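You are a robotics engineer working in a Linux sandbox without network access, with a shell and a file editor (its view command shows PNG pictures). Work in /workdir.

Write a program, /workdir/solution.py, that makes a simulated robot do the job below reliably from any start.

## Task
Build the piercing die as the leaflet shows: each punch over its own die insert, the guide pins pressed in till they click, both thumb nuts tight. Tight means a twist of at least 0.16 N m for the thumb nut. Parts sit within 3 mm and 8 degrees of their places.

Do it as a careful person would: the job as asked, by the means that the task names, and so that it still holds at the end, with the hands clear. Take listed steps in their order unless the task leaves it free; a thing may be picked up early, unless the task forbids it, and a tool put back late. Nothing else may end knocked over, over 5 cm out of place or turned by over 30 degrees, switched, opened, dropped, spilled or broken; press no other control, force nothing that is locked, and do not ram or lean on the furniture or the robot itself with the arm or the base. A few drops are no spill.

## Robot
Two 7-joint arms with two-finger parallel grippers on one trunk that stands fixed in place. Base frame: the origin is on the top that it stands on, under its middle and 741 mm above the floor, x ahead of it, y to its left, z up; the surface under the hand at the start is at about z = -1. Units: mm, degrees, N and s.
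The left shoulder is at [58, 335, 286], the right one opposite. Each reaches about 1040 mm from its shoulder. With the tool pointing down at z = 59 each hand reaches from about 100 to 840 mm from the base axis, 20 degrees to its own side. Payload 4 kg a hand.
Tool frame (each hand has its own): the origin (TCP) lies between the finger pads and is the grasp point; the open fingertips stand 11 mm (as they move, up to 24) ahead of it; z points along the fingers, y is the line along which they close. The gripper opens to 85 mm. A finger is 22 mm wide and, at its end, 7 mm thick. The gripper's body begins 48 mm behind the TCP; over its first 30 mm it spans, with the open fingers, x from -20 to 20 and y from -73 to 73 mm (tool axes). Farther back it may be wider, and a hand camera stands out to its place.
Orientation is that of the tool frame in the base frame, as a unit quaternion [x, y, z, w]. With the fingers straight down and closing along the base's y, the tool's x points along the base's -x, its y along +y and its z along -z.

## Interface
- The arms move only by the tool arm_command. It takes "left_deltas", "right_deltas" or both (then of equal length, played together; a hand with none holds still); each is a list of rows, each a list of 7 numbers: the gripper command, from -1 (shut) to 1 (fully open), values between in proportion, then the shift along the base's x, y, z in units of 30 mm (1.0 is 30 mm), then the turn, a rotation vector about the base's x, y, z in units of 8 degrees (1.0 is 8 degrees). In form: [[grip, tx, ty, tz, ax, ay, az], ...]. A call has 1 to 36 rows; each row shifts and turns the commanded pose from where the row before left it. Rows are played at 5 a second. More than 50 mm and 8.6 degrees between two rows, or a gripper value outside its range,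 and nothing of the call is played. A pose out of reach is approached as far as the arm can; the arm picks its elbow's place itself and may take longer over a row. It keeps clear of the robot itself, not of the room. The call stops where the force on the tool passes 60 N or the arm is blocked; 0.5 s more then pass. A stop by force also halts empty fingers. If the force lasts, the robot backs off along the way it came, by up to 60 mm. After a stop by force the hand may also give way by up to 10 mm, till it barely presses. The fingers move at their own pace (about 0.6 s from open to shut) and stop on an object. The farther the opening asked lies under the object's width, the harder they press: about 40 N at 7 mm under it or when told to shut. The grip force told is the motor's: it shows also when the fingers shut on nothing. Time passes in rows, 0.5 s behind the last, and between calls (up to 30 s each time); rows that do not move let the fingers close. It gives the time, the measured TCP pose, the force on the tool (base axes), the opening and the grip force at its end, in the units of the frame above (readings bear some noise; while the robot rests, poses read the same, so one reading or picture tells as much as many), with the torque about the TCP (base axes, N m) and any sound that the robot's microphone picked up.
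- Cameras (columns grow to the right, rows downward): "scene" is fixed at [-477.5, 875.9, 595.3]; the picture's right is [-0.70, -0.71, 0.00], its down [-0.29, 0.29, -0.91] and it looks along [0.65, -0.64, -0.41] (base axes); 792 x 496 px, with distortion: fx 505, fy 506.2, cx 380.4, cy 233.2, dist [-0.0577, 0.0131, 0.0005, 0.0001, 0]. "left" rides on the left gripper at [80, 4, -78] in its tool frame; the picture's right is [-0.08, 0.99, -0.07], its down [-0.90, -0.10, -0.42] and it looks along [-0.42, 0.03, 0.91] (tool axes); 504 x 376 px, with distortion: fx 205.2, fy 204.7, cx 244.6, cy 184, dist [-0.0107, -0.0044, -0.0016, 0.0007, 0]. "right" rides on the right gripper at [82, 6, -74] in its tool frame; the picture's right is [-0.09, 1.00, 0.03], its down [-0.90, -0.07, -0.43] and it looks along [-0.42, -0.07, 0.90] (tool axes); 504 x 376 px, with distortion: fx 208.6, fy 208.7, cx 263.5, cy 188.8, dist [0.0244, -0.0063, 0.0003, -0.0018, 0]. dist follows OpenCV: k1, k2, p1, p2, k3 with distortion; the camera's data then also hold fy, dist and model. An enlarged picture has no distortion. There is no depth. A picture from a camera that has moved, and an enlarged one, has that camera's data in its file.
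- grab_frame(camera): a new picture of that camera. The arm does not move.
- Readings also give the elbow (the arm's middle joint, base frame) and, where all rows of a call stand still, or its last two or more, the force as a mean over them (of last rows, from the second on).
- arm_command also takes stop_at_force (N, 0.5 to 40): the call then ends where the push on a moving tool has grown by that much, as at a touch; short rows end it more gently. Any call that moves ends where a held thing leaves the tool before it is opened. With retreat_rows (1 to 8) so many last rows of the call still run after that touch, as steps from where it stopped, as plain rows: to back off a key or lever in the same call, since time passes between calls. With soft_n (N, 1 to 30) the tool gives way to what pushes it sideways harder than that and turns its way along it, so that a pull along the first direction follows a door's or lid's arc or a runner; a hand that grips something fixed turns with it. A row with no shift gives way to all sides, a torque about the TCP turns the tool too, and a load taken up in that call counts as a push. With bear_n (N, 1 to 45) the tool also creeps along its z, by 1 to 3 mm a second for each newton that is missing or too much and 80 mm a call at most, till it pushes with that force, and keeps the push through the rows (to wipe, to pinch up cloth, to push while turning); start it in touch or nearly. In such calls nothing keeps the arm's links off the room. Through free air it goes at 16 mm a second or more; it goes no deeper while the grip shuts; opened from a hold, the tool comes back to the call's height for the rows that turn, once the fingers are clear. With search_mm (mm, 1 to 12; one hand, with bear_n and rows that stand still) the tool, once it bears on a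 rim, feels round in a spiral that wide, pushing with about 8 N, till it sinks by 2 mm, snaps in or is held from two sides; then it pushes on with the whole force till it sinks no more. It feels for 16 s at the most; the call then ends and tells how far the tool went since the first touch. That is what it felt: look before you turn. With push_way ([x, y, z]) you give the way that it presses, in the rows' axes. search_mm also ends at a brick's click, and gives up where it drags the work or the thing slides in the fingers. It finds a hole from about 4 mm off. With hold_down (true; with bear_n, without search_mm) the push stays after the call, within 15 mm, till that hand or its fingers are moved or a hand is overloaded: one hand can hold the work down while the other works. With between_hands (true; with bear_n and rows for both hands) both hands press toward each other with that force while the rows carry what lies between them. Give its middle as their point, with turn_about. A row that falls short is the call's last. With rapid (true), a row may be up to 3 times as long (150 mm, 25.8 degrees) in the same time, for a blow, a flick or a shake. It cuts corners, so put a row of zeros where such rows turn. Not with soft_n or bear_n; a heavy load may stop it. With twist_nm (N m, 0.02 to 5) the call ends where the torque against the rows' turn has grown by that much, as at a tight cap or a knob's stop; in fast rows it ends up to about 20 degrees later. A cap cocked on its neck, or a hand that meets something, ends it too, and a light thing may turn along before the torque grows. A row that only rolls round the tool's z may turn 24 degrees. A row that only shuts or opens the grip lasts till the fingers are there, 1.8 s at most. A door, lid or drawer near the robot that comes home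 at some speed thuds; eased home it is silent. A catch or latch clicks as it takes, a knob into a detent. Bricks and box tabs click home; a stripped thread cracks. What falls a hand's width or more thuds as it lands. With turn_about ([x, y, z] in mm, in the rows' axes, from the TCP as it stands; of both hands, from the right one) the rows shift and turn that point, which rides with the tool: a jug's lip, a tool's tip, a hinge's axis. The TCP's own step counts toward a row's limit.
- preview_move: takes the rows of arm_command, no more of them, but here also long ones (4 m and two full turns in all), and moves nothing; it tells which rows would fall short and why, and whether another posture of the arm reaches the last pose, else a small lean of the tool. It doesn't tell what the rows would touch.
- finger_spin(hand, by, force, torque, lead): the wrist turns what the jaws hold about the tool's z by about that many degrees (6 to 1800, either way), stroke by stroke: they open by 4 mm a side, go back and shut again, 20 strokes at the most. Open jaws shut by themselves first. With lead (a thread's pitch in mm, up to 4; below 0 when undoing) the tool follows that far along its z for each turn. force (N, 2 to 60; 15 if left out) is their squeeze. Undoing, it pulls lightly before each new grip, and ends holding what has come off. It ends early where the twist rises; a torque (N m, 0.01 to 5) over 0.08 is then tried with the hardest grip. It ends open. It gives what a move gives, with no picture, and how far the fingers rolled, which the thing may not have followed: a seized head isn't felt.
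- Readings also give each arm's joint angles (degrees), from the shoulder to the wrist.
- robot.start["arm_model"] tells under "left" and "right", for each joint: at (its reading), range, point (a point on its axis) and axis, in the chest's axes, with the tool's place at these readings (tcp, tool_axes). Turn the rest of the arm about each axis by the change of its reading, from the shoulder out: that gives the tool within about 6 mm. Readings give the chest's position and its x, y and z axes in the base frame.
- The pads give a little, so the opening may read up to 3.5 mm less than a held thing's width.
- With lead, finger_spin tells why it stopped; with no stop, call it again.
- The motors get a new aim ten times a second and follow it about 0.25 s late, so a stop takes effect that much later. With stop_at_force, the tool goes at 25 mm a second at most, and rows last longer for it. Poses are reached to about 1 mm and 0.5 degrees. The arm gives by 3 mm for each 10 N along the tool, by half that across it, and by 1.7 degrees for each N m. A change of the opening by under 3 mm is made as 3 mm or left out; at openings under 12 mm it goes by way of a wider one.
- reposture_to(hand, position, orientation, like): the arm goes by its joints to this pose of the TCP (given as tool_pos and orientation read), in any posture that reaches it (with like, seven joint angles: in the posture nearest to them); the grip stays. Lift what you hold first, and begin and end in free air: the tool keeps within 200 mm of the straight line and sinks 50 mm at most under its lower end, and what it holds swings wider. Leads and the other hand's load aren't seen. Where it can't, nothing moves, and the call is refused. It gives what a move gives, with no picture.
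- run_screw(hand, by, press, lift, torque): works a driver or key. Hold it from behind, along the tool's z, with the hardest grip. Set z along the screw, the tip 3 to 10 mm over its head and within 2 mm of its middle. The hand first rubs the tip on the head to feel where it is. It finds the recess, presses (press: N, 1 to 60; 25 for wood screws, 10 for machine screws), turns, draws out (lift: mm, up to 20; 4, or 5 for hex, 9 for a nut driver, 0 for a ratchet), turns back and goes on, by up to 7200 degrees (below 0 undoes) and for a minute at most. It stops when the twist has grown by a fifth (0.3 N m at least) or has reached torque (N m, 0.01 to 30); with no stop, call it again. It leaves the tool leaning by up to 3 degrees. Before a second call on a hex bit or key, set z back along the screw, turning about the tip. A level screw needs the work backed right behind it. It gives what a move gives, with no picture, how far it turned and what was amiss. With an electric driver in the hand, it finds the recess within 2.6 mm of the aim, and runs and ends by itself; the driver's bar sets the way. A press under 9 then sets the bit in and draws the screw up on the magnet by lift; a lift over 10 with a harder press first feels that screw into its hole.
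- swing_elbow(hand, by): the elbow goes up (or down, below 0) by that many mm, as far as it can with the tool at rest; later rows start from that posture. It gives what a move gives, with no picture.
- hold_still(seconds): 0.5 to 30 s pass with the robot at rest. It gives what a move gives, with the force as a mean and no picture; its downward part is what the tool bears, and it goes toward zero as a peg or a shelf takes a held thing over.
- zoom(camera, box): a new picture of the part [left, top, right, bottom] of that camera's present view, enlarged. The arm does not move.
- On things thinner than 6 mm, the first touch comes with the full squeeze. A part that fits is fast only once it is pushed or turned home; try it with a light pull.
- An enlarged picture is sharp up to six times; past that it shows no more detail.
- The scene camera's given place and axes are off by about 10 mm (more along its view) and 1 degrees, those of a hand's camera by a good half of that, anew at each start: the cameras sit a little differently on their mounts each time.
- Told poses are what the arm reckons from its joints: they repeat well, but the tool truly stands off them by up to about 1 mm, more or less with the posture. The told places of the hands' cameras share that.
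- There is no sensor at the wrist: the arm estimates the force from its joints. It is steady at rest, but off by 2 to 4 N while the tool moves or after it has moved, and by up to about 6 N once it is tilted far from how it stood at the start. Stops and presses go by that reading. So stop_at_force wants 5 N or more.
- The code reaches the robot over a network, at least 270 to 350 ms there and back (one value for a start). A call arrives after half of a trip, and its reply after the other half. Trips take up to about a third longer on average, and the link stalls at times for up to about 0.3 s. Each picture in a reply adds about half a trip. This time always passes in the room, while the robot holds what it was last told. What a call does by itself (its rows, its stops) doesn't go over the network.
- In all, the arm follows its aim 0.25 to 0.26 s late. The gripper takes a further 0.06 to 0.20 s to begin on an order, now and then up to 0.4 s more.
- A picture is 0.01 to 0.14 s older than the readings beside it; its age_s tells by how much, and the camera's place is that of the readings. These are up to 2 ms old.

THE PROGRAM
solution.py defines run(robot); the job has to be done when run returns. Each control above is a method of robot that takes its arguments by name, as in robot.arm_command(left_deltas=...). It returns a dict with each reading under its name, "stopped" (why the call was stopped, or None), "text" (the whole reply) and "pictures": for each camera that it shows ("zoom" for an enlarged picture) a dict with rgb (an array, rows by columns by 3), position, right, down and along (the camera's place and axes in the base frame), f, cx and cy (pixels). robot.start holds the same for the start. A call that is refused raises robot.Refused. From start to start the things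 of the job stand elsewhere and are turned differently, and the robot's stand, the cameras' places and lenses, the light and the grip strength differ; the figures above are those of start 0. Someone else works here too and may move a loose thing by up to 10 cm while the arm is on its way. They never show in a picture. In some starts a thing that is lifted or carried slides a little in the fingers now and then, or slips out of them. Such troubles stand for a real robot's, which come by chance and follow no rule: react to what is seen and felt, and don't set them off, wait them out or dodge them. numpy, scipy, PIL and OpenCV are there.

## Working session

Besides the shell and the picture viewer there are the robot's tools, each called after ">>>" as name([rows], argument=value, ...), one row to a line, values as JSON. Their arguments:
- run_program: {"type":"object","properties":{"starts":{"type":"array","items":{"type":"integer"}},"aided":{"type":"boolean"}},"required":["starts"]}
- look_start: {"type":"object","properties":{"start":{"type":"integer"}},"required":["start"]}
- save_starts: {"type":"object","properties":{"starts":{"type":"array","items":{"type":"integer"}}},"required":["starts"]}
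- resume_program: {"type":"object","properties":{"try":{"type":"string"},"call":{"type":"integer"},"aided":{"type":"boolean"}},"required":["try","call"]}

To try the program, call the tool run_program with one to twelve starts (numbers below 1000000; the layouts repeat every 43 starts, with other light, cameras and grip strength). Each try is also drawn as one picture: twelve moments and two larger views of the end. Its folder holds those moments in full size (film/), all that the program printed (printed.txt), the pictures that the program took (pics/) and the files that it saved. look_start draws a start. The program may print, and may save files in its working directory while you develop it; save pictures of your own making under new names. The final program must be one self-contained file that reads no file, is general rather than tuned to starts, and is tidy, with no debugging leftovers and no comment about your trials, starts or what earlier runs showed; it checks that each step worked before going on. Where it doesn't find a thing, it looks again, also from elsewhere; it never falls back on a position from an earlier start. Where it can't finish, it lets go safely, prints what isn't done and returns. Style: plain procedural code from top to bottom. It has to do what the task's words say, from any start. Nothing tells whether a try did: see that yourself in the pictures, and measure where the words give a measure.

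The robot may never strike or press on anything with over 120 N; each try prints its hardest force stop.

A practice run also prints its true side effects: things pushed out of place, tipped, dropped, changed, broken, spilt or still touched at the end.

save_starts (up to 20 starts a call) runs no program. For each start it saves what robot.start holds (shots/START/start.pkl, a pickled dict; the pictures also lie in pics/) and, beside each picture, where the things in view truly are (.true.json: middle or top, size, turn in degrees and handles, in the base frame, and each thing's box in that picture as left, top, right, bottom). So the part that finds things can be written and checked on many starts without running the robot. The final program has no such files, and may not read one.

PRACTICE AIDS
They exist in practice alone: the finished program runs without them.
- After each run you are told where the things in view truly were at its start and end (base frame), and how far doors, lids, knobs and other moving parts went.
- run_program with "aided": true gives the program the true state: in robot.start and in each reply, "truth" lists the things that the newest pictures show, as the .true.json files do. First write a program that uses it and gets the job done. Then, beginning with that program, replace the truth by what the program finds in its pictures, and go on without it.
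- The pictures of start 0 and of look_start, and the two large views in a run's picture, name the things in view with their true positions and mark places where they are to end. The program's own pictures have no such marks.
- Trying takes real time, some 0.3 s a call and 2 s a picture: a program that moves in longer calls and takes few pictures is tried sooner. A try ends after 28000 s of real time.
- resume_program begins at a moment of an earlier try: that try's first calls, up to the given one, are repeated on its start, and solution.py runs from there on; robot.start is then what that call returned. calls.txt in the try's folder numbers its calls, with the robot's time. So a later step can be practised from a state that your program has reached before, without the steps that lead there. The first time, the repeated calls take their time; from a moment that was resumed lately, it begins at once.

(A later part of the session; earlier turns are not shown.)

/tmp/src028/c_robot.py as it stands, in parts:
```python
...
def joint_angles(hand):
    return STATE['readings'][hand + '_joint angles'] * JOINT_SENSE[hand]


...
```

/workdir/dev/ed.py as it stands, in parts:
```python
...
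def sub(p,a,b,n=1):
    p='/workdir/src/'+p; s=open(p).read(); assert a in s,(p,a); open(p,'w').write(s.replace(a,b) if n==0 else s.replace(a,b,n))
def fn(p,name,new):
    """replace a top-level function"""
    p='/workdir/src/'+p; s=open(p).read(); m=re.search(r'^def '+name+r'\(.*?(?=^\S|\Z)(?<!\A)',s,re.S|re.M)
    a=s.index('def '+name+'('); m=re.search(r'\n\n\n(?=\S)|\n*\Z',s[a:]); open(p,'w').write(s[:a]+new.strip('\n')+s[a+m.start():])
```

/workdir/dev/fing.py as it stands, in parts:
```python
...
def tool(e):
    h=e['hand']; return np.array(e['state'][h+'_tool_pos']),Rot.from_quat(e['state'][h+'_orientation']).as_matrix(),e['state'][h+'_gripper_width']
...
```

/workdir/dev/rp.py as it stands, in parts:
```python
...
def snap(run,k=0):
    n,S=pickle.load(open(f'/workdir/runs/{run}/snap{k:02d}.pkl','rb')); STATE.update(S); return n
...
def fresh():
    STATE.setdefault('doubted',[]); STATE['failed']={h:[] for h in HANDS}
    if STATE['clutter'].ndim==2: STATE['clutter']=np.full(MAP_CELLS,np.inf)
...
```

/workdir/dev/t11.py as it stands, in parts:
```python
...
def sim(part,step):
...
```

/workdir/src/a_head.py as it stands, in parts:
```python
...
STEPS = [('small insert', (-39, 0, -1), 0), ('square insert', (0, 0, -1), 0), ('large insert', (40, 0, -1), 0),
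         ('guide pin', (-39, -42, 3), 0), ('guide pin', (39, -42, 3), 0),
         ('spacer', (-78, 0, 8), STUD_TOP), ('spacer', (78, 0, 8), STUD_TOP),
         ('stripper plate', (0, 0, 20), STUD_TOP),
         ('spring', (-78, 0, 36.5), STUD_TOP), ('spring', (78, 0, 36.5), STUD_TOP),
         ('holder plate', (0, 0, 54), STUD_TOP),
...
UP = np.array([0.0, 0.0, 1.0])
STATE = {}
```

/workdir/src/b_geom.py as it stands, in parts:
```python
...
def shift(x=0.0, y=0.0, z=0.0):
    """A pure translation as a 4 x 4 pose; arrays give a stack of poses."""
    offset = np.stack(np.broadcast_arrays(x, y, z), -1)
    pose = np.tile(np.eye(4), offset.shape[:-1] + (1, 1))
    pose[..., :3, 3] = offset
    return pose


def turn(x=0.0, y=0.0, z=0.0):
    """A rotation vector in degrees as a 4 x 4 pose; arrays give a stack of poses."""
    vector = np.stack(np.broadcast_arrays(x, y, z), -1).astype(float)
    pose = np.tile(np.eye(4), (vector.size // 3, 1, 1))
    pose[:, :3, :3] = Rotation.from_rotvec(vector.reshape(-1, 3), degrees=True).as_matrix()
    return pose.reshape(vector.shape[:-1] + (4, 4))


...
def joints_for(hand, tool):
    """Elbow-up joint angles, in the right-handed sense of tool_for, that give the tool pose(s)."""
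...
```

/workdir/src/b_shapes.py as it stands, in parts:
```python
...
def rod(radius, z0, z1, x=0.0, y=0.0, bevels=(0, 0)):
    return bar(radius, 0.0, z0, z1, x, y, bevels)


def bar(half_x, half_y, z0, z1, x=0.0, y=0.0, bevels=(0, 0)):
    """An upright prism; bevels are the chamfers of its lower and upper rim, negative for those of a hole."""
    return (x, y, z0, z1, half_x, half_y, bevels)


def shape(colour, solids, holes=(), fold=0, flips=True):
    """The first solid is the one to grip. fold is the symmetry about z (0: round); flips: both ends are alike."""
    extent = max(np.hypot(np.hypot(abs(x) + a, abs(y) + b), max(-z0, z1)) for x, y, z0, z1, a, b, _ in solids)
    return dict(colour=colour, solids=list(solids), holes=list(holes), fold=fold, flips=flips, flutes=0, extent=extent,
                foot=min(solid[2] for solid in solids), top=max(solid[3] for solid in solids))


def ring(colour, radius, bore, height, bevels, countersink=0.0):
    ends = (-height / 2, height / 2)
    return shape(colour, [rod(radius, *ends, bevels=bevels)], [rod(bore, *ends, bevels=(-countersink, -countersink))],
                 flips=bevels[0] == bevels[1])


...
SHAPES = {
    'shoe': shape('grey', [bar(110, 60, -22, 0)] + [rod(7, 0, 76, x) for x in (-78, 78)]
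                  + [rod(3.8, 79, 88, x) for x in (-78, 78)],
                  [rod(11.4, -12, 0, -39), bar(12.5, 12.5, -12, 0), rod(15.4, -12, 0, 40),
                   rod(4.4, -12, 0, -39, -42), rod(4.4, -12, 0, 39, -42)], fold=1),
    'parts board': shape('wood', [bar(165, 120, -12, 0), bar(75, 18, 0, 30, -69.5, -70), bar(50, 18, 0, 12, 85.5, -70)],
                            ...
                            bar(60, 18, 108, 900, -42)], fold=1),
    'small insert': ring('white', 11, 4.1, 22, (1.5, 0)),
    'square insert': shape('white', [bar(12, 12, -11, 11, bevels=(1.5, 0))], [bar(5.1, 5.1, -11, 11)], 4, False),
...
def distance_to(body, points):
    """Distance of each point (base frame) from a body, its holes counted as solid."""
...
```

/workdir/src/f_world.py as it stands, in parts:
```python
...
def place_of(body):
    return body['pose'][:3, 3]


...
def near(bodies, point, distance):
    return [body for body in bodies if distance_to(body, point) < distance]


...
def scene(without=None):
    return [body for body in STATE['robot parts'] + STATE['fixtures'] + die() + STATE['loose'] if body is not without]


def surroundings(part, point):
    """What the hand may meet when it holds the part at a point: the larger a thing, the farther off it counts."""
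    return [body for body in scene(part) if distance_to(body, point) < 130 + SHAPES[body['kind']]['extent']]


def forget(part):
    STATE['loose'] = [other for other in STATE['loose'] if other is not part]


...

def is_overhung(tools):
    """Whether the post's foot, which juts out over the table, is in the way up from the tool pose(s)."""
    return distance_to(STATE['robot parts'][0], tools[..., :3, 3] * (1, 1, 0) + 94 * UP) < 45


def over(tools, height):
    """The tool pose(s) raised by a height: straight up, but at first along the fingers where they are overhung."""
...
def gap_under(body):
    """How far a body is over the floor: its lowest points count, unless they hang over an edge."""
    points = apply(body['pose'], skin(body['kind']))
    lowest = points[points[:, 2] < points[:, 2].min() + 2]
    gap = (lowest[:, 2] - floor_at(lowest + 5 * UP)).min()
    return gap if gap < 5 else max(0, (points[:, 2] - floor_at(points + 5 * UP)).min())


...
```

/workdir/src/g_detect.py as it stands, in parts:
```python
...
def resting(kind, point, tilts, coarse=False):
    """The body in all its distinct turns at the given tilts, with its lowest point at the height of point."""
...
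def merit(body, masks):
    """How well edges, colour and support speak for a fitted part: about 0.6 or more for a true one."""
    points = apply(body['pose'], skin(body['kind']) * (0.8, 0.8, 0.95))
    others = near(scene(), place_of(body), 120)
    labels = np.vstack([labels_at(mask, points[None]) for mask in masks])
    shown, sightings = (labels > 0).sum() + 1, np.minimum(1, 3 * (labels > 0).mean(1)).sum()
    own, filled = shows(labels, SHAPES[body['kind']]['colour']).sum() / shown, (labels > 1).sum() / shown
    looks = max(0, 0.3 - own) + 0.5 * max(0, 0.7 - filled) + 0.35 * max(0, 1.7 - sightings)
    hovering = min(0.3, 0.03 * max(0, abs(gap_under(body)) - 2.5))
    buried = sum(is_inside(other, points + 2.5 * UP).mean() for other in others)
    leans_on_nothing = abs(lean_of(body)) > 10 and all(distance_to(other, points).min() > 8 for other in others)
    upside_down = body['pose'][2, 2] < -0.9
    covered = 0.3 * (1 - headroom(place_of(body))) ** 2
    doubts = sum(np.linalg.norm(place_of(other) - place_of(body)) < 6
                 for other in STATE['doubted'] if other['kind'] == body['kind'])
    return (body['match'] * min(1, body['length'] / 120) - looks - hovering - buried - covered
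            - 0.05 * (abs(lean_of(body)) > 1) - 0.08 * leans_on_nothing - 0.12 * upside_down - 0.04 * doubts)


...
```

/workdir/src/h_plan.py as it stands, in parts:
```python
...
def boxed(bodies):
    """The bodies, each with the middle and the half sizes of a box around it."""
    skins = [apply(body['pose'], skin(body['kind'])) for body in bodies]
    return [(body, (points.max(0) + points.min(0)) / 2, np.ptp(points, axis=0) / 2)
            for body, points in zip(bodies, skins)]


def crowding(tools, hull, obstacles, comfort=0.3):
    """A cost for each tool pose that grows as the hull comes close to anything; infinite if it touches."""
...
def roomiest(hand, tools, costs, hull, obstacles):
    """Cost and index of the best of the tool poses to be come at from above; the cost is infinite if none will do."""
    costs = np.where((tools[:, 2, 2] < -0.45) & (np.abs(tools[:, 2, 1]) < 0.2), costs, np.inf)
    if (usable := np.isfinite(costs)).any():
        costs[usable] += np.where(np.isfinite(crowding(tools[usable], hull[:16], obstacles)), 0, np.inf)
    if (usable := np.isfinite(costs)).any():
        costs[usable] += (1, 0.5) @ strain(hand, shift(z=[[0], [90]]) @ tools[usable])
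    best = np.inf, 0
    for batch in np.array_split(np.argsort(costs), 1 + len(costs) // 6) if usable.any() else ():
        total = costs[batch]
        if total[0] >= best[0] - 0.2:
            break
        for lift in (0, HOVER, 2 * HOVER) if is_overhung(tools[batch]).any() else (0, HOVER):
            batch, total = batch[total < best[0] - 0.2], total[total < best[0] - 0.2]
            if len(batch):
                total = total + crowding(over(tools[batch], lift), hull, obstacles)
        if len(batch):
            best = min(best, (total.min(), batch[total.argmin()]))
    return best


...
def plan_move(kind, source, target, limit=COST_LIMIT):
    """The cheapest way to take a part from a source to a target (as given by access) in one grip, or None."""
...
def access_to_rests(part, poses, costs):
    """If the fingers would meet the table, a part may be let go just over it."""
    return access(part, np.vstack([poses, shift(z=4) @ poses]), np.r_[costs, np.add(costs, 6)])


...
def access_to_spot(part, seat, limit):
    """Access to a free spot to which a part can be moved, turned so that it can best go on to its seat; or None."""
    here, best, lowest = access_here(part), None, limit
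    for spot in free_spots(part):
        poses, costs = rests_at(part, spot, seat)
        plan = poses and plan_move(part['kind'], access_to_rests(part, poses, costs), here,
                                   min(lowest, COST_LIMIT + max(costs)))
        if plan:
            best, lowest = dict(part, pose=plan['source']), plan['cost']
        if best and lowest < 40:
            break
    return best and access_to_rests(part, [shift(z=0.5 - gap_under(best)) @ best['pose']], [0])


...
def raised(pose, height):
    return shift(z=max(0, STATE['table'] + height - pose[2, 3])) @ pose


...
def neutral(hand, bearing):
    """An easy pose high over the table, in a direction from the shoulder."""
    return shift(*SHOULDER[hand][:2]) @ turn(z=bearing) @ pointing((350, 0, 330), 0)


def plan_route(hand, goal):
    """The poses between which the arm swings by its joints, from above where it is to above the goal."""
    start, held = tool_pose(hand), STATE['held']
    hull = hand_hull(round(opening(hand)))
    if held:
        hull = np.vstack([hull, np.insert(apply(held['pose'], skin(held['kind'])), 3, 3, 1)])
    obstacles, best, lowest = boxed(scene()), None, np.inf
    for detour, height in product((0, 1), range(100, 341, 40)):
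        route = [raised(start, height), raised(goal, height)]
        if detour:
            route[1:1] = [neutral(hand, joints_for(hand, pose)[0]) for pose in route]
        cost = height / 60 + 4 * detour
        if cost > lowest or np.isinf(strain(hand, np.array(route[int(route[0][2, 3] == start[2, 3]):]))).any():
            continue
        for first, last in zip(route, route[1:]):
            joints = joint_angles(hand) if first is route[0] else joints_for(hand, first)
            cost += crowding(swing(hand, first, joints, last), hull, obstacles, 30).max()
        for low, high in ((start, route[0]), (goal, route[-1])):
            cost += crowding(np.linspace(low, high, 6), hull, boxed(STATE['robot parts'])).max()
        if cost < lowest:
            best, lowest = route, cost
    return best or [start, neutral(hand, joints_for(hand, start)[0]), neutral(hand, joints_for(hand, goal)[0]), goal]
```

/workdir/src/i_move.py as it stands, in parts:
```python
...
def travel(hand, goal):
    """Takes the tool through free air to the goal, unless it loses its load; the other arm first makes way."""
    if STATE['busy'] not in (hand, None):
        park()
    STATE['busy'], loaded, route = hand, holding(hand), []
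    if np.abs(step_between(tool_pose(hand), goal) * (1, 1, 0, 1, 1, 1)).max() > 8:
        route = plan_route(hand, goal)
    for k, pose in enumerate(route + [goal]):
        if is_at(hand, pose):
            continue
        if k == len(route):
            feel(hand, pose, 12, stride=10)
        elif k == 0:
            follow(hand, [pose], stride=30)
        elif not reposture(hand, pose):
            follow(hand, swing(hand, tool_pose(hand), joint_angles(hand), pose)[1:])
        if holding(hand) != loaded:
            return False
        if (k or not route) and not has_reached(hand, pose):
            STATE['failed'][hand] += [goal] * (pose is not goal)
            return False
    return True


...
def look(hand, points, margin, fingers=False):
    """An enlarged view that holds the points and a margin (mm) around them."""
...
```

```bash
cd /workdir; cat src/j_task.py
```

```text
# ---------------------------------------------------------------- handling one part

def drop_stale(views):
    """Forgets the loose parts in whose place the views show bare ground."""
    parts, STATE['loose'] = STATE['loose'], []
    masks = [foreground(view) for view in views]
    for part in parts:
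        points = apply(part['pose'], skin(part['kind']) * (0.8, 0.8, 0.95))
        labels = np.array([labels_at(mask, points[None]) for mask in masks])
        if (labels == 1).sum() < (labels > 1).sum() + 0.4 * len(points):
            STATE['loose'].append(part)


def relocated(body, views, riders=(), hiding=()):
    """A large flat body where the views show it now, or None; riders are given in its own frame.

    It takes plenty of evidence to believe that the body has been moved far.
    """
    def fitted(guess, reaches):
        others = [moved(guess['pose'], rider) for rider in riders] + list(hiding)
        return fit(guess, views, reaches, others, slack=(5, 5, 1, 0.01, 0.01, 3))
    seen = fitted(body, (3, 2, 1.5, 1, 0.7))
    for x, y in product((-2, 2), repeat=2):
        seen = max(seen, fitted(moved(shift(x, y), body), (2, 1.5, 1, 0.7)), key=lambda other: other['match'])
    if seen['length'] > 300 and seen['match'] < 0.45:
        guesses = [dict(body, pose=body['pose'] @ turn(z=yaw)) for yaw in range(-45, 46, 3)]
        for guess in search(guesses, views[:4], (120, 120), 4)[:2]:
            far = fitted(guess, (5, 3, 2, 1.5, 1, 0.7))
            if far['match'] > seen['match'] and far['match'] * far['length'] > 420:
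                seen = far
    return seen if seen['length'] > 120 and seen['match'] > (0.4 if seen['length'] > 300 else 0.6) else None


def review(views):
    """Brings up to date what is known of the shoe, the boards and the loose parts."""
    locate_shoe(sorted(views, key=lambda view: distance_to(STATE['shoe'], place_of(view))))
    for k, board in enumerate(STATE['fixtures'][:2]):
        above = [view for view in views if distance_to(board, place_of(view) * (1, 1, 0)) < 60]
        seen = above and relocated(board, above, hiding=near(scene(board), place_of(board), 220))
        if seen and seen['match'] > 0.5 and np.abs(step_between(board['pose'], seen['pose'])).max() > 1.5:
            STATE['fixtures'][k] = seen
    drop_stale(views)


def seek():
    """Looks for missing parts: closely where there are leads, then over the whole table, each time less choosy."""
    for least, xs, first in ((0.5, (210, 430), 470), (0.45, (0, 160, 330, 500), 590), (0.33, (), 0)):
        for x, y, _ in STATE['leads'][:3]:
            offsets = ((60, 70), (-40, 0), (60, -70)) if missing_kinds() else ()
            if views := [view for dx, dy in offsets for view in scan(x + dx, y + dy, 320)]:
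                review(views)
                find_parts(views, missing_kinds(), (max(x - 180, -120), y - 220), (x + 180, y + 220), least)
        STATE['leads'] = []
        if missing_kinds() and (views := survey(xs=xs, first=first)):
            review(views)
            STATE['leads'] = find_all_parts(views)
    STATE['unfound'] = len(missing_kinds())


def locate_shoe(views, hiding=()):
    """Brings the shoe's place up to date; tells whether the views show it."""
    seen = relocated(STATE['shoe'], views, STATE['built'], hiding)
    STATE['shoe'] = seen or STATE['shoe']
    return bool(seen)


def refound(part, views, others):
    """A loose part as close views show it, at about the place where it was."""
    seen = refine(part, views, others, (2.5, 1.5, 1, 0.6, 0.4))
    if seen['match'] < 0.7:
        for guess in search([part, grounded(levelled(part) or part)], views[:1], (12, 12), 1):
            seen = max(seen, refine(guess, views, others, (1.5, 1, 0.6, 0.4)), key=lambda body: body['match'])
    return seen


def recheck(part, views):
    """Brings a loose part's pose up to date, also as to which end is which; one that is gone leaves a lead."""
    others = near(scene(part), place_of(part), 70)
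    seen = refound(part, views, others)
    if not SHAPES[part['kind']]['flips']:
        other_way = refound(dict(seen, pose=seen['pose'] @ turn(x=180)), views, others)
        seen = max(seen, other_way, key=lambda body: body['length'] * (
            body['match'] - 0.4 + 0.02 * body['pose'][2, 2] + 0.02 * (body is seen)))
    if seen['match'] > 0.4:
        part.update(seen)
        return True
    doubt(part)
    return False


def let_go(hand):
    """Opens a little and draws back."""
    set_grip(hand, min(85, opening(hand) + 8))
    rise(hand, HOVER)
    STATE['held'] = None


def comes_free(hand):
    """Draws the held part up a little, with a light pull at most; tells whether it came."""
    goal = shift(z=14) @ STATE['aim'][hand]
    feel(hand, goal, 12, stride=1.2)
    return is_at(hand, goal)


def pick_up(part, target):
    """Takes hold of a part so that it can go to the target. Returns the plan for that, or None."""
    views = []
    for _ in range(4):
        plan = plan_move(part['kind'], access_here(part), target)
        if not plan:
            return None
        hand, tool = plan['hand'], plan['source'] @ plan['grip']
        above = over(tool, HOVER)
        if views and np.abs(step_between(tool_pose(hand), above)).max() < 8:
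            break
        if not travel(hand, above):
            doubt(part)
            return None
        set_grip(hand, min(85, plan['width'] + 30))
        views = [look_at(hand, part, 14)]
        if not recheck(part, views):
            return None
    else:
        return None
    part['pose'], STATE['grip'][hand] = plan['source'], plan['width'] + plan['gap']
    follow(hand, [over(tool, 22)], stride=10, rest=1)
    feel(hand, tool, 8, stride=3)
    reached = has_reached(hand, tool)
    if not recheck(part, views + [look_at(hand, part, 8)]) or not reached:
        follow(hand, [above], stride=20)
        return None
    follow(hand, [shift(*(part['pose'] - plan['source'])[:2, 3]) @ tool])
    set_grip(hand, 0)
    nominal = np.linalg.inv(plan['grip'])
    offset = step_between(nominal, np.linalg.inv(tool_pose(hand)) @ part['pose']) * (1, 0, 1, 0, 1, 0)
    taken = nudged(nominal, offset)
    STATE['held'] = dict(kind=part['kind'], width=plan['width'], pose=taken, taken=taken)
    STATE['leads'] = [place_of(part)]
    forget(part)
    if part['kind'] == 'thumb nut' and is_over_shoe(part) and not comes_free(hand):
        unscrew(hand)
    if holding(hand):
        rise(hand, HOVER)
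    if holding(hand):
        return plan
    STATE['failed'][hand].append(tool)
    let_go(hand)
    return None


def in_hand(hand):
    return moved(tool_pose(hand), STATE['held'])


def check_grip(hand):
    """Looks how the part sits between the fingers, where it may have slid. Tells whether it is still there."""
    if not holding(hand):
        return False
    held = STATE['held']
    view = moved(np.linalg.inv(tool_pose(hand)), look_at(hand, in_hand(hand), 10))
    firm = fit(dict(held, pose=held['taken']), [view], (1, 0.6, 0.4, 0.3), slack=(0.6, 0.3, 0.3, 0.2, 0.5, 0.3))
    starts = [nudged(held['pose'], np.array([x, 0, z, 0, 0, 0]))
              for x, z in ((0, 0), (-2, 0), (2, 0), (-4.5, 0), (4.5, 0), (0, 5))]
    slid = max((fit(dict(held, pose=pose), [view], (4, 3, 2, 1.5, 1, 0.6, 0.4, 0.3), slack=(8, 0.3, 8, 0.2, 20, 0.3))
                for pose in starts), key=lambda body: body['match'])
    # The distance from the camera shows only in the part's size, so a change of it counts as far as others go with it.
    ray, slide = unit(place_of(held) - place_of(view)), place_of(slid) - held['taken'][:3, 3]
    likely, noise = 0.5 + slide @ slide - (slide @ ray) ** 2, (33 / held['width']) ** 2
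    slid = moved(shift(*-ray * (slide @ ray) * noise / (noise + likely)), slid)
    STATE['held'] = dict(slid, taken=slid['pose']) if min(1, slid['match']) > firm['match'] + 0.1 else firm
    return holding(hand)


def tool_to_put(target):
    """The tool pose that brings the held part to the target."""
    return target @ np.linalg.inv(STATE['held']['pose'])


def lose(hand):
    """Notes that the part has left the fingers."""
    STATE['leads'].insert(0, place_of(in_hand(hand)))
    let_go(hand)


def set_down(hand):
    """Lowers the held part until it rests on something, and lets go."""
    if gap_under(in_hand(hand)) > 3:
        feel(hand, shift(z=-gap_under(in_hand(hand)) - 2) @ STATE['aim'][hand], 6, stride=4)
    STATE['loose'].append(in_hand(hand))
    let_go(hand)


def put_down(hand, targets):
    """Takes the held part to the first of the resting poses that it can get to."""
    for target in targets:
        if holding(hand) and all(travel(hand, over(tool_to_put(target), height)) and check_grip(hand)
                                 for height in (HOVER, HOVER - 8)):
            feel(hand, shift(z=-2) @ tool_to_put(target), 6, stride=3)
            break
    if holding(hand):
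        set_down(hand)
    else:
        lose(hand)


def set_aside(part, seat=None, limit=np.inf):
    """Moves a part to a free spot; tells whether there was a way to try that costs less than the limit."""
    spot = access_to_spot(part, seat, limit)
    plan = spot and pick_up(part, spot)
    if plan:
        put_down(plan['hand'], [plan['target'], plan['source']])
    return bool(spot)


def shove(part):
    """Pushes a part that cannot be gripped a little way along; tells whether there was a way to try."""
    hand, tool, way = plan_shove(part)
    if hand and travel(hand, over(tool, HOVER)):
        set_grip(hand, 0)
        feel(hand, tool, 8, stride=3)
        if is_at(hand, tool):
            feel(hand, shift(*way) @ tool, 8, stride=3, tries=2)
        STATE['failed'][hand].append(tool)
        rise(hand, HOVER)
        set_grip(hand, 60)
        STATE['leads'] = [place_of(part) + way]
        forget(part)
    return bool(hand)


def make_room(part, seat):
    """Gets a part out of a place from which it cannot go to its seat, if need be by moving what is next to it."""
    neighbours = sorted(near(STATE['loose'], place_of(part), 45), key=lambda other: distance_to(other, place_of(part)))
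    if not (set_aside(part, seat) or any(set_aside(other) for other in neighbours[1:]) or shove(part)):
        doubt(part)


# ---------------------------------------------------------------- building

def look_at_shoe(hand):
    return locate_shoe([look_at(hand, STATE['shoe'], 20)], [in_hand(hand)] if STATE['held'] else [])


def height_over(hand, target):
    return place_of(in_hand(hand))[2] - (STATE['shoe']['pose'] @ target)[2, 3]


def line_up(hand, target, lift):
    """Brings the held part straight over its target (shoe frame), by sight; a hidden shoe is looked at from beside."""
    sighted = False
    for extra in (25, 6, 6, 6):
        goal = shift(z=lift + extra) @ tool_to_put(STATE['shoe']['pose'] @ target)
        if not (travel(hand, goal) and check_grip(hand)):
            return False
        sighted = look_at_shoe(hand) or sighted or any(
            travel(hand, shift(z=100) @ goal @ shift(y=y)) and look_at_shoe(hand) for y in (70, -70))
        if not sighted:
            return False
        goal = shift(z=lift + extra) @ tool_to_put(STATE['shoe']['pose'] @ target)
        if extra < 10 and is_at(hand, goal):
            follow(hand, [shift(z=-2) @ goal])
            return True
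    return False


def lower(hand, target, enough):
    """Lowers the held part to its target, or to less than enough over it, feeling for the way where it is held up.

    Tells how high over the target it ends.
    """
    for way in (dict(soft_n=2), dict(search_mm=2), dict(search_mm=3.5), None):
        feel(hand, shift(z=-1 - height_over(hand, target)) @ STATE['aim'][hand], 9)
        if not holding(hand) or height_over(hand, target) < enough or not way:
            break
        bear(hand, [10], **way)
        enough = max(enough, 2.3)
    return height_over(hand, target)


def seen_in_place(step, highest):
    """The part of a step as the busy hand sees it on its place or up to a height over it (shoe frame), or None."""
    hand = STATE['busy']
    look_at_shoe(hand)
    part = dict(kind=step[0], pose=STATE['shoe']['pose'] @ shift(*step[1]))
    guesses = [moved(shift(z=lift), part) for lift in np.arange(0, max(highest, 0) + 3, 2.5)]
    views = [look(hand, [apply(guess['pose'], skin(step[0])) for guess in guesses], 8)]
    best = max((fit(guess, views, (1.5, 1, 0.6, 0.4), die(), (0.15, 0.15, 3, 1.5, 1.5, 1.5)) for guess in guesses),
               key=lambda body: body['match'])
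    return moved(np.linalg.inv(STATE['shoe']['pose']), best) if best['match'] > 0.4 else None


def press(part, forces):
    """Presses on a part (shoe frame) with the flat of the shut fingertips, toward its high side if it is cocked."""
    form = SHAPES[part['kind']]
    uphill = np.clip(30 * part['pose'][2, :2], -1, 1) * np.maximum(skin(part['kind'])[:, :2].max(0) - 8, 0) * 0.6
    top = apply(STATE['shoe']['pose'] @ part['pose'], np.r_[uphill, form['top']])
    tools = np.array([pointing(top + fingertip(0) * UP, heading) for heading in range(0, 360, 15)])
    costs = {hand: reluctance(hand, tools) + 4 * (hand != STATE['busy']) for hand in HANDS}
    (cost, index), hand = min((roomiest(hand, shift(z=-4) @ tools, costs[hand], hand_hull(0), boxed(scene())), hand)
                              for hand in HANDS)
    tool = np.linalg.inv(STATE['shoe']['pose']) @ tools[index]
    if np.isinf(cost) or not travel(hand, shift(z=HOVER) @ tools[index]) or not look_at_shoe(hand):
        return
    set_grip(hand, 0)
    tool = STATE['shoe']['pose'] @ tool
    if travel(hand, shift(z=6) @ tool):
        feel(hand, shift(z=-3) @ tool, 7, stride=1.5)
        bear(hand, forces, soft_n=2)
    rise(hand, 25)
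    set_grip(hand, 60)


def bring_home(step, highest, clicks):
    """Presses on a part until it is seen in its place, a pin until it also clicks; tells whether it is there."""
    kind, place, entry = step
    seen = seen_in_place(step, highest)
    for forces in ((8, 14),) if entry else PRESS_FORCES:
        silent = kind == 'guide pin' and STATE['clicks'] == clicks
        if seen and (silent or place_of(seen)[2] > place[2] + (2 if entry else 1.3)) and abs(place[0]) < 70:
            press(seen, forces)
            seen = seen_in_place(step, highest)
    if seen and abs(place_of(seen)[2] - place[2]) > 2.4:
        STATE['loose'].append(moved(STATE['shoe']['pose'], seen))
        return False
    return bool(seen)


def spin(hand, by, calls, **options):
    """Turns the nut between the fingers, in so many calls at most; tells whether the torque asked for was reached."""
    for _ in range(calls):
        reason = call('finger_spin', hand=hand, by=by, lead=NUT_LEAD * by / abs(by), **options)['stopped']
        STATE['aim'][hand], STATE['grip'][hand] = tool_pose(hand), opening(hand)
        if reason:
            return 'torque asked for' in reason
    return False


def unscrew(hand):
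    """Takes the gripped nut off its thread; a hand that stands aslant cannot do that and opens instead."""
    if angle_between(tool_pose(hand)[:3, 2], -UP) < 5:
        spin(hand, -1800, 5)
        set_grip(hand, 0)
    else:
        set_grip(hand, opening(hand) + 8)


def screw_on(hand, step):
    """Runs the held nut down its stud and tells whether it is felt to be tight and not seen to stand high.

    One that jams is undone again; one that turns idly is drawn up until the thread catches or it comes off.
    """
    feel(hand, shift(z=-10) @ STATE['aim'][hand], 6, stride=1.2)
    for _ in range(3):
        if tight := spin(hand, 1800, 4, torque=NUT_SNUG):
            spin(hand, 90, 2, torque=NUT_FIRM)
        seen = seen_in_place(step, 10)
        height = place_of(seen)[2] - step[1][2] if seen else 2
        if tight and height < 2.5:
            return True
        feel(hand, shift(z=height - height_over(hand, shift(*step[1]))) @ STATE['aim'][hand], 8)
        set_grip(hand, 0)
        if tight:
            unscrew(hand)
        if comes_free(hand):
            break
    return False


def is_held_square():
    """Whether the held part is seen to lie along the tool's axis, so that the wrist can turn it."""
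    held = STATE['held']
    return (held['match'] > 0.4 and np.linalg.norm(place_of(held)[:2]) < 1.8
            and angle_between(held['pose'][:3, 2], -UP) < 3)


def put_in(plan, step):
    """Takes the held part so far into its place that it is guided there; tells whether that worked."""
    kind, _, entry = step
    hand, target = plan['hand'], np.linalg.inv(STATE['shoe']['pose']) @ plan['target']
    lift = entry - SHAPES[kind]['foot'] - target[2, 3]
    enough, guided = (2, max(2.3, lift - 20)) if entry else (max(1, lift - 3.5), max(2.3, lift - 3.5))
    for _ in range(3):
        if line_up(hand, target, lift):
            if kind == 'thumb nut' and not is_held_square():
                return False
            if screw_on(hand, step) if kind == 'thumb nut' else lower(hand, target, enough) < guided:
                return True
        if not holding(hand):
            return False
        rise(hand, max(0, lift + 10 - height_over(hand, target)))
    STATE['failed'][hand].append(tool_pose(hand))
    return False


def fit_part(part, step, seat):
    """One try at putting a loose part in its place; tells whether it is there now."""
    plan, clicks = pick_up(part, seat), STATE['clicks']
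    if not plan:
        return False
    if not put_in(plan, step):
        put_down(plan['hand'], [plan['source']])
        return False
    highest = height_over(plan['hand'], shift(*step[1]))
    lose(plan['hand'])
    return step[0] == 'thumb nut' or bring_home(step, highest, clicks)


def do_step(step):
    """Keeps at one step of the leaflet until its part is in place; anything else on the shoe is taken off first."""
    kind, STATE['failed'] = step[0], {hand: [] for hand in HANDS}
    for attempt in range(20):
        if kind in missing_kinds() or len(missing_kinds()) > STATE['unfound']:
            seek()
        parts = [part for part in STATE['loose'] if part['kind'] == kind]
        if not parts:
            raise RuntimeError(f'no {kind} was found')
        part = min(parts, key=lambda part: distance_to(STATE['shoe'], place_of(part)))
        strays = [other for other in STATE['loose'] if other is not part and is_over_shoe(other)]
        seat = access_to_seat(part, step)
        if strays:
            make_room(strays[0], None)
        elif not (plan := plan_move(kind, access_here(part), seat)):
            make_room(part, seat)
        elif plan['cost'] > 27 and attempt < 6 and set_aside(part, seat, plan['cost'] - 2):
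            continue
        elif fit_part(part, step, seat):
            STATE['built'].append(dict(kind=kind, pose=shift(*step[1])))
            return
    raise RuntimeError(f'the {kind} would not go into its place')


def stand_clear():
    """Sets down whatever is still held and takes the hands away from the work."""
    try:
        if STATE['busy'] and holding(STATE['busy']):
            set_down(STATE['busy'])
        park()
    except (RuntimeError, STATE['robot'].Refused) as trouble:
        print(f'The hands may not be clear: {trouble}.')


def run(robot):
    cv2.setNumThreads(1)
    STATE.update(robot=robot, readings=dict(robot.start), grip=dict.fromkeys(HANDS, 85), cameras={}, busy=None,
                 held=None, clicks=0, table=0.0, shoe=None, fixtures=[], loose=[], built=[], leads=[], doubted=[],
                 unfound=0, failed={hand: [] for hand in HANDS}, clutter=np.full(MAP_CELLS, np.inf))
    STATE['robot parts'] = [dict(kind='post', pose=shift())]
    STATE['aim'] = {hand: tool_pose(hand) for hand in HANDS}
    for hand in HANDS:
        picture = robot.start['pictures'][hand]
        told = np.linalg.inv(tool_pose(hand)) @ camera_pose(picture)
        STATE['cameras'][hand] = dict(told=told, mount=told, scale=1.0, f=picture['f'],
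                                      centre=(picture['cx'], picture['cy']))
        STATE['robot parts'].append(dict(kind='arm base', pose=shift(*SHOULDER[hand][:2])))
    try:
        explore()
        seek()
        for step in STEPS:
            do_step(step)
        print('The die is built.')
    except (RuntimeError, robot.Refused) as trouble:
        print(f'Stopped: {trouble}. Not fitted:', ', '.join(kind for kind, _, _ in STEPS[len(STATE['built']):]))
    finally:
        stand_clear()
```

```bash
cd /workdir; cat dev/slips.py | head -60; python dev/slips.py 2>&1 | tail -80; cat dev/pl.py
```

```text
import re,glob,sys,numpy as np
out=[]
for f in sorted(glob.glob('/workdir/runs/%s/log.txt'%(sys.argv[1] if len(sys.argv)>1 else '0*'))):
    L=open(f).read().split('\n'); kind=None; tp=0; last=[]
    for i,l in enumerate(L):
        if m:=re.search(r'> pick_up <([a-z ]+) \[(\S+) (\S+)',l): kind=m[1]; src=(float(m[2]),float(m[3]))
        if 'recheck' in l: tp=float(l.split()[1])
        if 'held thing left' in l:
            if '024_start25' in f and int(l.split()[0])>930: continue
            m=re.search(r'\. (\w+) \{.*?\} \[(\S+), (\S+), (\S+)\]',l); p=np.array(m.groups()[1:],float)
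            found=None
            for k in range(i,min(len(L),i+900)):
                if m2:=re.search(r'> (fit_part|set_aside) <'+kind+r' \[(\S+) (\S+) (\S+) t(\S+)',L[k]): break
            # last listing before k
            c=[]
            for j in range(k,i,-1):
                if 'find_parts' in L[j]: break
                if m3:=re.match(r'\s+<'+kind+r' \[(\S+) (\S+) (\S+) t(\S+)',L[j]): c.append(np.array(m3.groups(),float))
            if c: q=c[0]; out.append((p[2],f.split('/')[3],kind,m[1],round(float(l.split()[1])-tp),p[:2].round(),round(np.linalg.norm(q[:2]-p[:2])),q[:2].round(),q[3]))
            else: out.append((p[2],f.split('/')[3],kind,m[1],round(float(l.split()[1])-tp),p[:2].round(),'LOST'))
for o in sorted(out,key=lambda o:o[0]): print(*o)
54.3 018_start18 guide pin arm 17 [315. 106.] 45 [271. 115.] 90.0
60.9 023_start13 thumb nut arm 6 [348.   5.] 9 [340.   1.] 0.0
61.5 024_start17 guide pin arm 5 [426. -80.] 21 [416. -99.] 90.0
61.9 022_start13 thumb nut arm 6 [339.   0.] 2 [340.   2.] 0.0
62.6 022_start8 guide pin arm 20 [423. -13.] 48 [442.  31.] 90.0
64.4 018_start18 thumb nut arm 5 [ 200. -336.] 12 [ 188. -340.] 0.0
64.9 018_start0 guide pin arm 15 [246.  43.] 34 [273.  64.] 180.0
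65.8 021_start5 spacer arm 5 [217. 534.] 10 [207. 537.] 0.0
66.7 018_start3 guide pin arm 5 [306. 371.] 17 [296. 384.] 90.0
69.4 028_start29 spacer arm 5 [116. 213.] 8 [112. 220.] 0.0
71.5 024_start23 backing plate arm 5 [ 396. -408.] 3 [ 395. -405.] 0.0
71.5 031_start36 collar arm 6 [477. 180.] 0 [477. 180.] 0.0
74.6 031_start40 holder plate arm 6 [ 445. -439.] 0 [ 444. -439.] 1.4
74.7 022_start13 backing plate arm 5 [ 334. -530.] 5 [ 332. -525.] 0.0
75.4 031_start38 guide pin arm 5 [332. 241.] 36 [330. 277.] 90.0
77.5 031_start39 guide pin arm 20 [ 258. -226.] 176 [ 119. -332.] 90.0
78.2 022_start10 thumb nut arm 6 [ 380. -120.] 2 [ 381. -118.] 0.0
83.9 017_start9 square insert arm 5 [320. 352.] 26 [330. 376.] 90.0
87.5 018_start0 small insert arm 5 [180. 596.] 4 [178. 593.] 0.0
96.9 017_start18 square insert rep 9 [272. 219.] 5 [274. 223.] 0.0
98.0 028_start28 collar rep 7 [206. -70.] 6 [202. -76.] 90.0
98.5 028_start28 guide pin rep 11 [456. 254.] 54 [509. 268.] 90.0
114.1 031_start37 thumb nut rep 10 [373. 161.] 6 [368. 164.] 0.0
115.6 021_start5 collar rep 8 [300.  48.] 19 [283.  39.] 0.0
116.7 022_start8 square punch arm 5 [342. 369.] 32 [320. 392.] 85.1
118.1 012_start9 guide pin arm 101 [422. 418.] 22 [442. 428.] 90.0
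119.5 017_start18 square punch arm 5 [222. 418.] 306 [195. 113.] 68.8
133.8 024_start17 guide pin rep 12 [424. -58.] 118 [ 425. -176.] 180.0
133.8 024_start17 guide pin arm 7 [ 195. -242.] 65 [ 130. -235.] 180.0
136.7 018_start7 guide pin rep 11 [441. 395.] 139 [440. 256.] 90.0
137.2 031_start39 square insert arm 6 [296.  -1.] 25 [318. -13.] 90.0
138.4 028_start28 guide pin rep 11 [452. 252.] 106 [459. 357.] 90.0
138.6 028_start28 guide pin arm 7 [429. 121.] 44 [426. 165.] 90.0
142.7 031_start36 holder plate arm 6 [ 542. -473.] 3 [ 545. -473.] 0.0
143.3 019_start9 thumb nut arm 7 [219. -80.] 61 [278. -93.] 0.0
143.4 018_start9 guide pin rep 10 [480. 206.] 63 [444. 154.] 90.0
144.0 018_start9 thumb nut arm 7 [220. -78.] 50 [270. -84.] 0.0
146.2 021_start7 holder plate arm 6 [490. -77.] 6 [496. -77.] 2.9
156.3 031_start42 guide pin arm 19 [235.  36.] 196 [318. 214.] 90.0
168.5 024_start21 backing plate arm 7 [ 385. -442.] 3 [ 388. -441.] 0.0
169.1 021_start6 spacer arm 7 [248. 435.] 9 [242. 430.] 0.0
170.1 031_start34 large insert rep 9 [397. 245.] 30 [401. 275.] 0.0
171.0 031_start36 thumb nut rep 12 [250. -15.] 5 [248. -20.] 0.0
171.3 031_start40 large insert rep 9 [419. 255.] 14 [419. 269.] 0.0
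172.1 022_start13 thumb nut rep 14 [242. -11.] 42 [261. -48.] 0.0
173.5 022_start13 thumb nut arm 8 [ 177. -568.] 67 [ 115. -595.] 0.0
173.7 024_start17 small insert arm 7 [232. 214.] 16 [247. 222.] 90.0
174.2 024_start17 collar rep 9 [ 114. -598.] 5 [ 110. -596.] 0.0
174.8 017_start15 collar arm 7 [ 245. -439.] 70 [ 304. -476.] 0.0
175.6 017_start15 small insert rep 8 [205. 166.] 25 [181. 159.] 0.0
175.8 024_start25 guide pin arm 7 [516. 434.] 46 [486. 468.] 90.0
176.4 022_start10 thumb nut arm 7 [220.  38.] 51 [175.  60.] 0.0
176.7 012_start18 large insert rep 9 [344. 282.] 148 [310. 137.] 180.0
176.9 017_start15 small insert rep 9 [237. 108.] 13 [226. 115.] 0.0
177.7 031_start34 backing plate rep 8 [ 313. -167.] 14 [ 307. -180.] 4.4
178.5 031_start42 guide pin rep 11 [ 248. -155.] 236 [ 484. -144.] 93.7
178.6 018_start18 spring rep 9 [443. 449.] 14 [437. 462.] 0.0
179.4 022_start10 spacer rep 10 [352.  81.] 17 [348.  64.] 0.0
182.2 021_start5 small punch arm 6 [323. 591.] 2 [325. 591.] 0.0
182.6 021_start4 small punch rep 11 [409. 259.] LOST
204.7 018_start18 large punch arm 7 [350. 324.] 4 [346. 324.] 0.0
209.4 031_start42 spacer arm 7 [123. 444.] 96 [120. 347.] 0.0
210.2 028_start27 square punch rep 9 [265. 158.] 5 [263. 163.] 0.0
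211.4 031_start36 thumb nut arm 7 [ 260. -522.] LOST
214.6 024_start25 guide pin rep 13 [421.  -4.] 111 [357. -95.] 87.2
214.7 017_start7 square punch arm 6 [257. 483.] 11 [267. 479.] 39.5
223.6 031_start36 small insert rep 10 [265. -86.] 111 [319.  12.] 90.0
224.9 024_start25 thumb nut arm 8 [294. 153.] 10 [289. 145.] 0.0
230.5 031_start37 large punch rep 10 [355.  44.] 128 [458. -33.] 85.8
exec(open('/workdir/dev/rp.py').read())
def desc(p): return p and '%s c%.0f w%.0f gap%d tilt %d>%d'%(p['hand'],p['cost'],p['width'],p['gap'],angle_between((p['source']@p['grip'])[:3,2],-UP),angle_between((p['target']@p['grip'])[:3,2],-UP))+' at %s'%p['target'][:2,3].round()
_s=open('/workdir/dev/t11.py').read(); exec(_s[_s.index('def sim'):_s.index("if __name__")])
def blame(hand,tool,hull,part=None):
    return (round(float(strain(hand,tool[None])[0]),1),round(float(strain(hand,shift(z=90)@tool[None])[0]),1),joints_for(hand,tool).round(),[(b['kind'],l,c.round(1)) for b in scene(part) for l in (0,HOVER) if (c:=crowding(over(tool[None],l),hull,boxed([b]))[0]-crowding(over(tool[None],l),hull,[])[0])>0.3],crowding(tool[None],hull,[]))
```

```bash
cd /workdir; cp -r src /tmp/src_031; cat > /tmp/e1.py <<'EOF'
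exec(open('/workdir/dev/ed.py').read())
sub('b_shapes.py', """    'small insert': ring(""", """    'arm base zone': shape('white', [rod(47, -12, 25), rod(60, 25, 360), bar(15, 32, 0, 130, -45)], fold=1),
    'post zone': shape('black', [rod(42, -12, 20), rod(56, 20, 60), bar(100, 24, 80, 108, -10),
                                 bar(60, 45, 60, 108, -45), bar(60, 18, 108, 900, -42)], fold=1),
    'small insert': ring(""")
sub('f_world.py', '''def surroundings(part, point):
    """What the hand may meet when it holds the part at a point: the larger a thing, the farther off it counts."""
    return [body for body in scene(part) if distance_to(body, point) < 130 + SHAPES[body['kind']]['extent']]
''', '''def obstacles_to(part=None):
    """The scene, with the zones that the robot keeps its hands out of in place of its own parts as they look."""
    return [dict(body, kind=body['kind'] + ' zone') if body['kind'] + ' zone' in SHAPES else body
            for body in scene(part)]


def surroundings(part, point):
    """What the hand may meet when it holds the part at a point: the larger a thing, the farther off it counts."""
    return [body for body in obstacles_to(part) if distance_to(body, point) < 130 + SHAPES[body['kind']]['extent']]
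''')
fn('f_world.py', 'is_overhung', '''def is_overhung(tools):
    """Whether an arm's base or the post's foot, which juts out over the table, is in the way up from the tool(s)."""
    points = tools[..., :3, 3] * (1, 1, 0) + 94 * UP
    post, *bases = (distance_to(body, points) for body in STATE['robot parts'])
    return (post < 45) | (np.min(bases, 0) < 55)
''')
sub('g_detect.py', """    others = near(scene(), place_of(body), 120)
""", """    others = near(obstacles_to(), place_of(body), 120)
""")
sub('h_plan.py', '''    obstacles, best, lowest = boxed(scene()), None, np.inf
    for detour, height in product((0, 1), range(100, 341, 40)):
        route = [raised(start, height), raised(goal, height)]
        if detour:
            route[1:1] = [neutral(hand, joints_for(hand, pose)[0]) for pose in route]
        cost = height / 60 + 4 * detour
''', '''    obstacles, best, lowest = boxed(obstacles_to()), None, np.inf
    heights = [(low, high) for high in range(100, 341, 40) for low in range(100 if held else high, high + 1, 40)]
    for detour, (low, high) in product((0, 1), heights):
        route = [raised(start, low), raised(goal, high)]
        if detour:
            route[1:1] = [neutral(hand, joints_for(hand, pose)[0]) for pose in route]
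        cost = ((3 if held else 1) * low + high) / 120 + 4 * detour
''')
sub('h_plan.py', '''        for low, high in ((start, route[0]), (goal, route[-1])):
            cost += crowding(np.linspace(low, high, 6), hull, boxed(STATE['robot parts'])).max()
''', '''        for end, above in ((start, route[0]), (goal, route[-1])):
            cost += crowding(np.linspace(end, above, 6), hull, obstacles[:len(STATE['robot parts'])]).max()
''')
sub('h_plan.py', '''    """The poses between which the arm swings by its joints, from above where it is to above the goal."""
''', '''    """The poses between which the arm swings by its joints, from above where it is to above the goal.

    A load sets out low and climbs on the way, so that it never has farther to fall than need be.
    """
''')
sub('h_plan.py', '''    return best and access_to_rests(part, [shift(z=0.5 - gap_under(best)) @ best['pose']], [0])
''', '''    there = best and access_to_rests(part, [shift(z=0.5 - gap_under(best)) @ best['pose']], [0])
    return there if there and plan_move(part['kind'], here, there) else None
''')
sub('i_move.py', '''joint_angles(hand), pose)[1:])
''', '''joint_angles(hand), pose)[1:], stop_at_force=12)
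''')
EOF
python /tmp/e1.py; dev/mk.sh; cat dev/rp.py; sed -n '/def sim/,/if __name__/p' dev/t11.py; ls runs/031_start39/*.pkl runs/031_start42/*.pkl
```

```text
2035 solution.py
exec(open('/workdir/dev/lib.py').read())
def rec(run):
    out=[None]; f=open(f'/workdir/runs/{run}/rec.pkl','rb')
    try:
        while 1: out.append(pickle.load(f))
    except Exception: return out
def snap(run,k=0):
    n,S=pickle.load(open(f'/workdir/runs/{run}/snap{k:02d}.pkl','rb')); STATE.update(S); return n
def dec(r): return dict(r,pictures={c:dict(p,rgb=cv2.imdecode(p['rgb'],1)) for c,p in r['pictures'].items()})
def upto(R,n):
    for c,r in R[1:n+1]:
        if r: STATE['readings'].update(r)
def view(R,n,fingers=False):
    upto(R,n); p=dec(R[n][1])['pictures']['zoom']; h=min(HANDS,key=lambda h:np.linalg.norm(tool_pose(h)[:3,3]-p['position']))
    return make_view(h,p,opening(h),fingers)
class Replay:
    class Refused(Exception): pass
    def __init__(s,R,n,end=10**9): s.R=R; s.n=n; s.end=end
    def __getattr__(s,name):
        def f(**a):
            s.n+=1
            if s.n>=len(s.R) or s.n>s.end or s.R[s.n][0]!=name: raise StopIteration((s.n,name))
            if s.R[s.n][1] is None: raise s.Refused()
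            return dec(s.R[s.n][1])
        return f
def scans(R,a=30,b=146):
    ns=[n for n in range(a,b) if R[n][0]=='zoom' and R[n-1][0]!='zoom' and all(n+i<len(R) and R[n+i][0]=='zoom' for i in range(7))]
    return [dict(stitch([view(R,n+i) for i in range(7)]),n=n) for n in ns]
def fresh():
    STATE.setdefault('doubted',[]); STATE['failed']={h:[] for h in HANDS}
    if STATE['clutter'].ndim==2: STATE['clutter']=np.full(MAP_CELLS,np.inf)
def clutter_pic():
    im=np.zeros((*MAP_CELLS[:2],3),np.uint8); im[:]=40
    for k in range(6): im[STATE['clutter'][...,k]==0]=[(0,0,200),(0,140,200),(0,170,0),(200,200,0),(230,120,0),(230,0,0)][k]
    for b in scene():
        for p in ((apply(b['pose'],skin(b['kind']))[:,:2]-MAP_CORNER[:2])/5).astype(int):
            if 0<=p[0]<220 and 0<=p[1]<420: im[p[0],p[1]]=255
    return np.ascontiguousarray(im[::-1,::-1])
def sim(part,step):
    out=[]; t=time.time(); kind=step[0]
    for i in range(5):
        seat=access_to_seat(part,step); p=plan_move(kind,access_here(part),seat); g=None
        if not p or p['cost']>27: g=access_to_spot(part,seat,p['cost']-2 if p else np.inf)
        if g:
            q=plan_move(kind,access_here(part),g); part['pose']=q['target']; d=gap_under(part); part['pose']=shift(z=-d)@part['pose']
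            out.append('via t%d +%.0f %s'%(round(angle_between(q['target'][:3,2],UP)),d,desc(q)))
        elif p: out.append(desc(p)); break
        else:
            h,tool,way=plan_shove(part); out.append('SHOVE %s'%way)
            if not h: break
            part['pose']=shift(*0.8*way)@part['pose']
    return ' > '.join(out)+' %.0fs'%(time.time()-t)
if __name__=='__main__':
runs/031_start39/rec.pkl
runs/031_start39/snap00.pkl
runs/031_start39/snap01.pkl
runs/031_start39/snap02.pkl
runs/031_start39/snap03.pkl
runs/031_start39/start.pkl
runs/031_start42/rec.pkl
runs/031_start42/snap00.pkl
runs/031_start42/snap01.pkl
runs/031_start42/snap02.pkl
runs/031_start42/snap03.pkl
runs/031_start42/snap04.pkl
runs/031_start42/snap05.pkl
runs/031_start42/snap06.pkl
runs/031_start42/start.pkl
```

```bash
cd /workdir; cat > /tmp/t1.py <<'EOF'
exec(open('/workdir/dev/pl.py').read())
import sys
snap('031_start39',3); fresh(); STATE['robot']=None
print(STATE['table'], [ (p['kind'],place_of(p).round()) for p in STATE['loose'] if p['kind']=='guide pin'])
def trial(kind, step, x, y, tilt, yaw):
    b=resting(kind,np.array([x,y,STATE['table']]),[tilt],coarse=True)[0]
    b['pose']=shift(*place_of(b))@turn(z=yaw)@turn(y=tilt)
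    STATE['loose'].append(b)
    print(kind,x,y,tilt,yaw,sim(b,STEPS[step]),flush=True)
    forget(b)
trial('guide pin',3,119,-332,90,90)
trial('guide pin',3,121,-332,90,0)
trial('guide pin',3,121,-332,90,180)
trial('spacer',5,119,348,0,0)
for a in (-90,-45,0,45,90):
    trial('spacer',5,60+59*np.cos(np.radians(a)),330+59*np.sin(np.radians(a)),0,0)
    trial('guide pin',3,60+54*np.cos(np.radians(a)),330+54*np.sin(np.radians(a)),90,a+90)
EOF
python /tmp/t1.py
```

```text
-2.665010152984877 [('guide pin', array([486., 122.,  16.])), ('guide pin', array([416.,  34.,  16.]))]
guide pin 119 -332 90 90 SHOVE None 15s
guide pin 121 -332 90 0 via t90 +1 right c24 w14 gap12 tilt 38>38 at [420. 140.] > right c17 w14 gap12 tilt 52>38 at [ 238. -231.] 20s
guide pin 121 -332 90 180 SHOVE [ 9.06 33.81  0.  ] > SHOVE [ 0. 55.  0.] > via t90 +1 right c15 w26 gap12 tilt 45>0 at [340. 220.] > right c18 w14 gap12 tilt 52>38 at [ 238. -231.] 52s
spacer 119 348 0 0 SHOVE [ 38.89 -38.89   0.  ] > left c16 w24 gap5 tilt 38>38 at [ 254. -176.] 20s
spacer 60.00000000000001 271.0 0 0 SHOVE [-33.81  -9.06   0.  ] > SHOVE None 20s
guide pin 60.0 276.0 90 0 SHOVE None 15s
spacer 101.7193000900063 288.2806999099937 0 0 left c15 w24 gap12 tilt 38>38 at [ 254. -176.] 6s
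guide pin 98.18376618407356 291.81623381592647 90 45 SHOVE None 14s
spacer 119.0 330.0 0 0 left c69 w24 gap12 tilt 38>38 at [ 254. -176.] 9s
guide pin 114.0 330.0 90 90 SHOVE [ 0. 55.  0.] > SHOVE [33.81 -9.06  0.  ] > SHOVE [ 9.06 33.81  0.  ] > via t90 +1 left c51 w14 gap12 tilt 38>38 at [420. 140.] > right c17 w14 gap12 tilt 52>38 at [ 238. -231.] 76s
spacer 101.7193000900063 371.7193000900063 0 0 left c69 w24 gap5 tilt 38>38 at [ 254. -176.] 9s
guide pin 98.18376618407356 368.18376618407353 90 135 SHOVE [ 24.75 -24.75   0.  ] > SHOVE [ 0. 35.  0.] > SHOVE [33.81 -9.06  0.  ] > SHOVE [ 9.06 33.81  0.  ] > via t90 +0 left c58 w14 gap12 tilt 45>45 at [420. 140.] 93s
spacer 60.00000000000001 389.0 0 0 left c18 w24 gap12 tilt 38>38 at [ 254. -176.] 6s
guide pin 60.0 384.0 90 180 SHOVE [35.  0.  0.] > SHOVE [-53.13  14.24   0.  ] > via t90 +1 left c16 w26 gap12 tilt 45>0 at [ 400. -100.] > via t90 +0 left c3 w14 gap12 tilt 0>0 at [ 400. -100.] > right c20 w14 gap12 tilt 52>38 at [ 238. -231.] 60s
```

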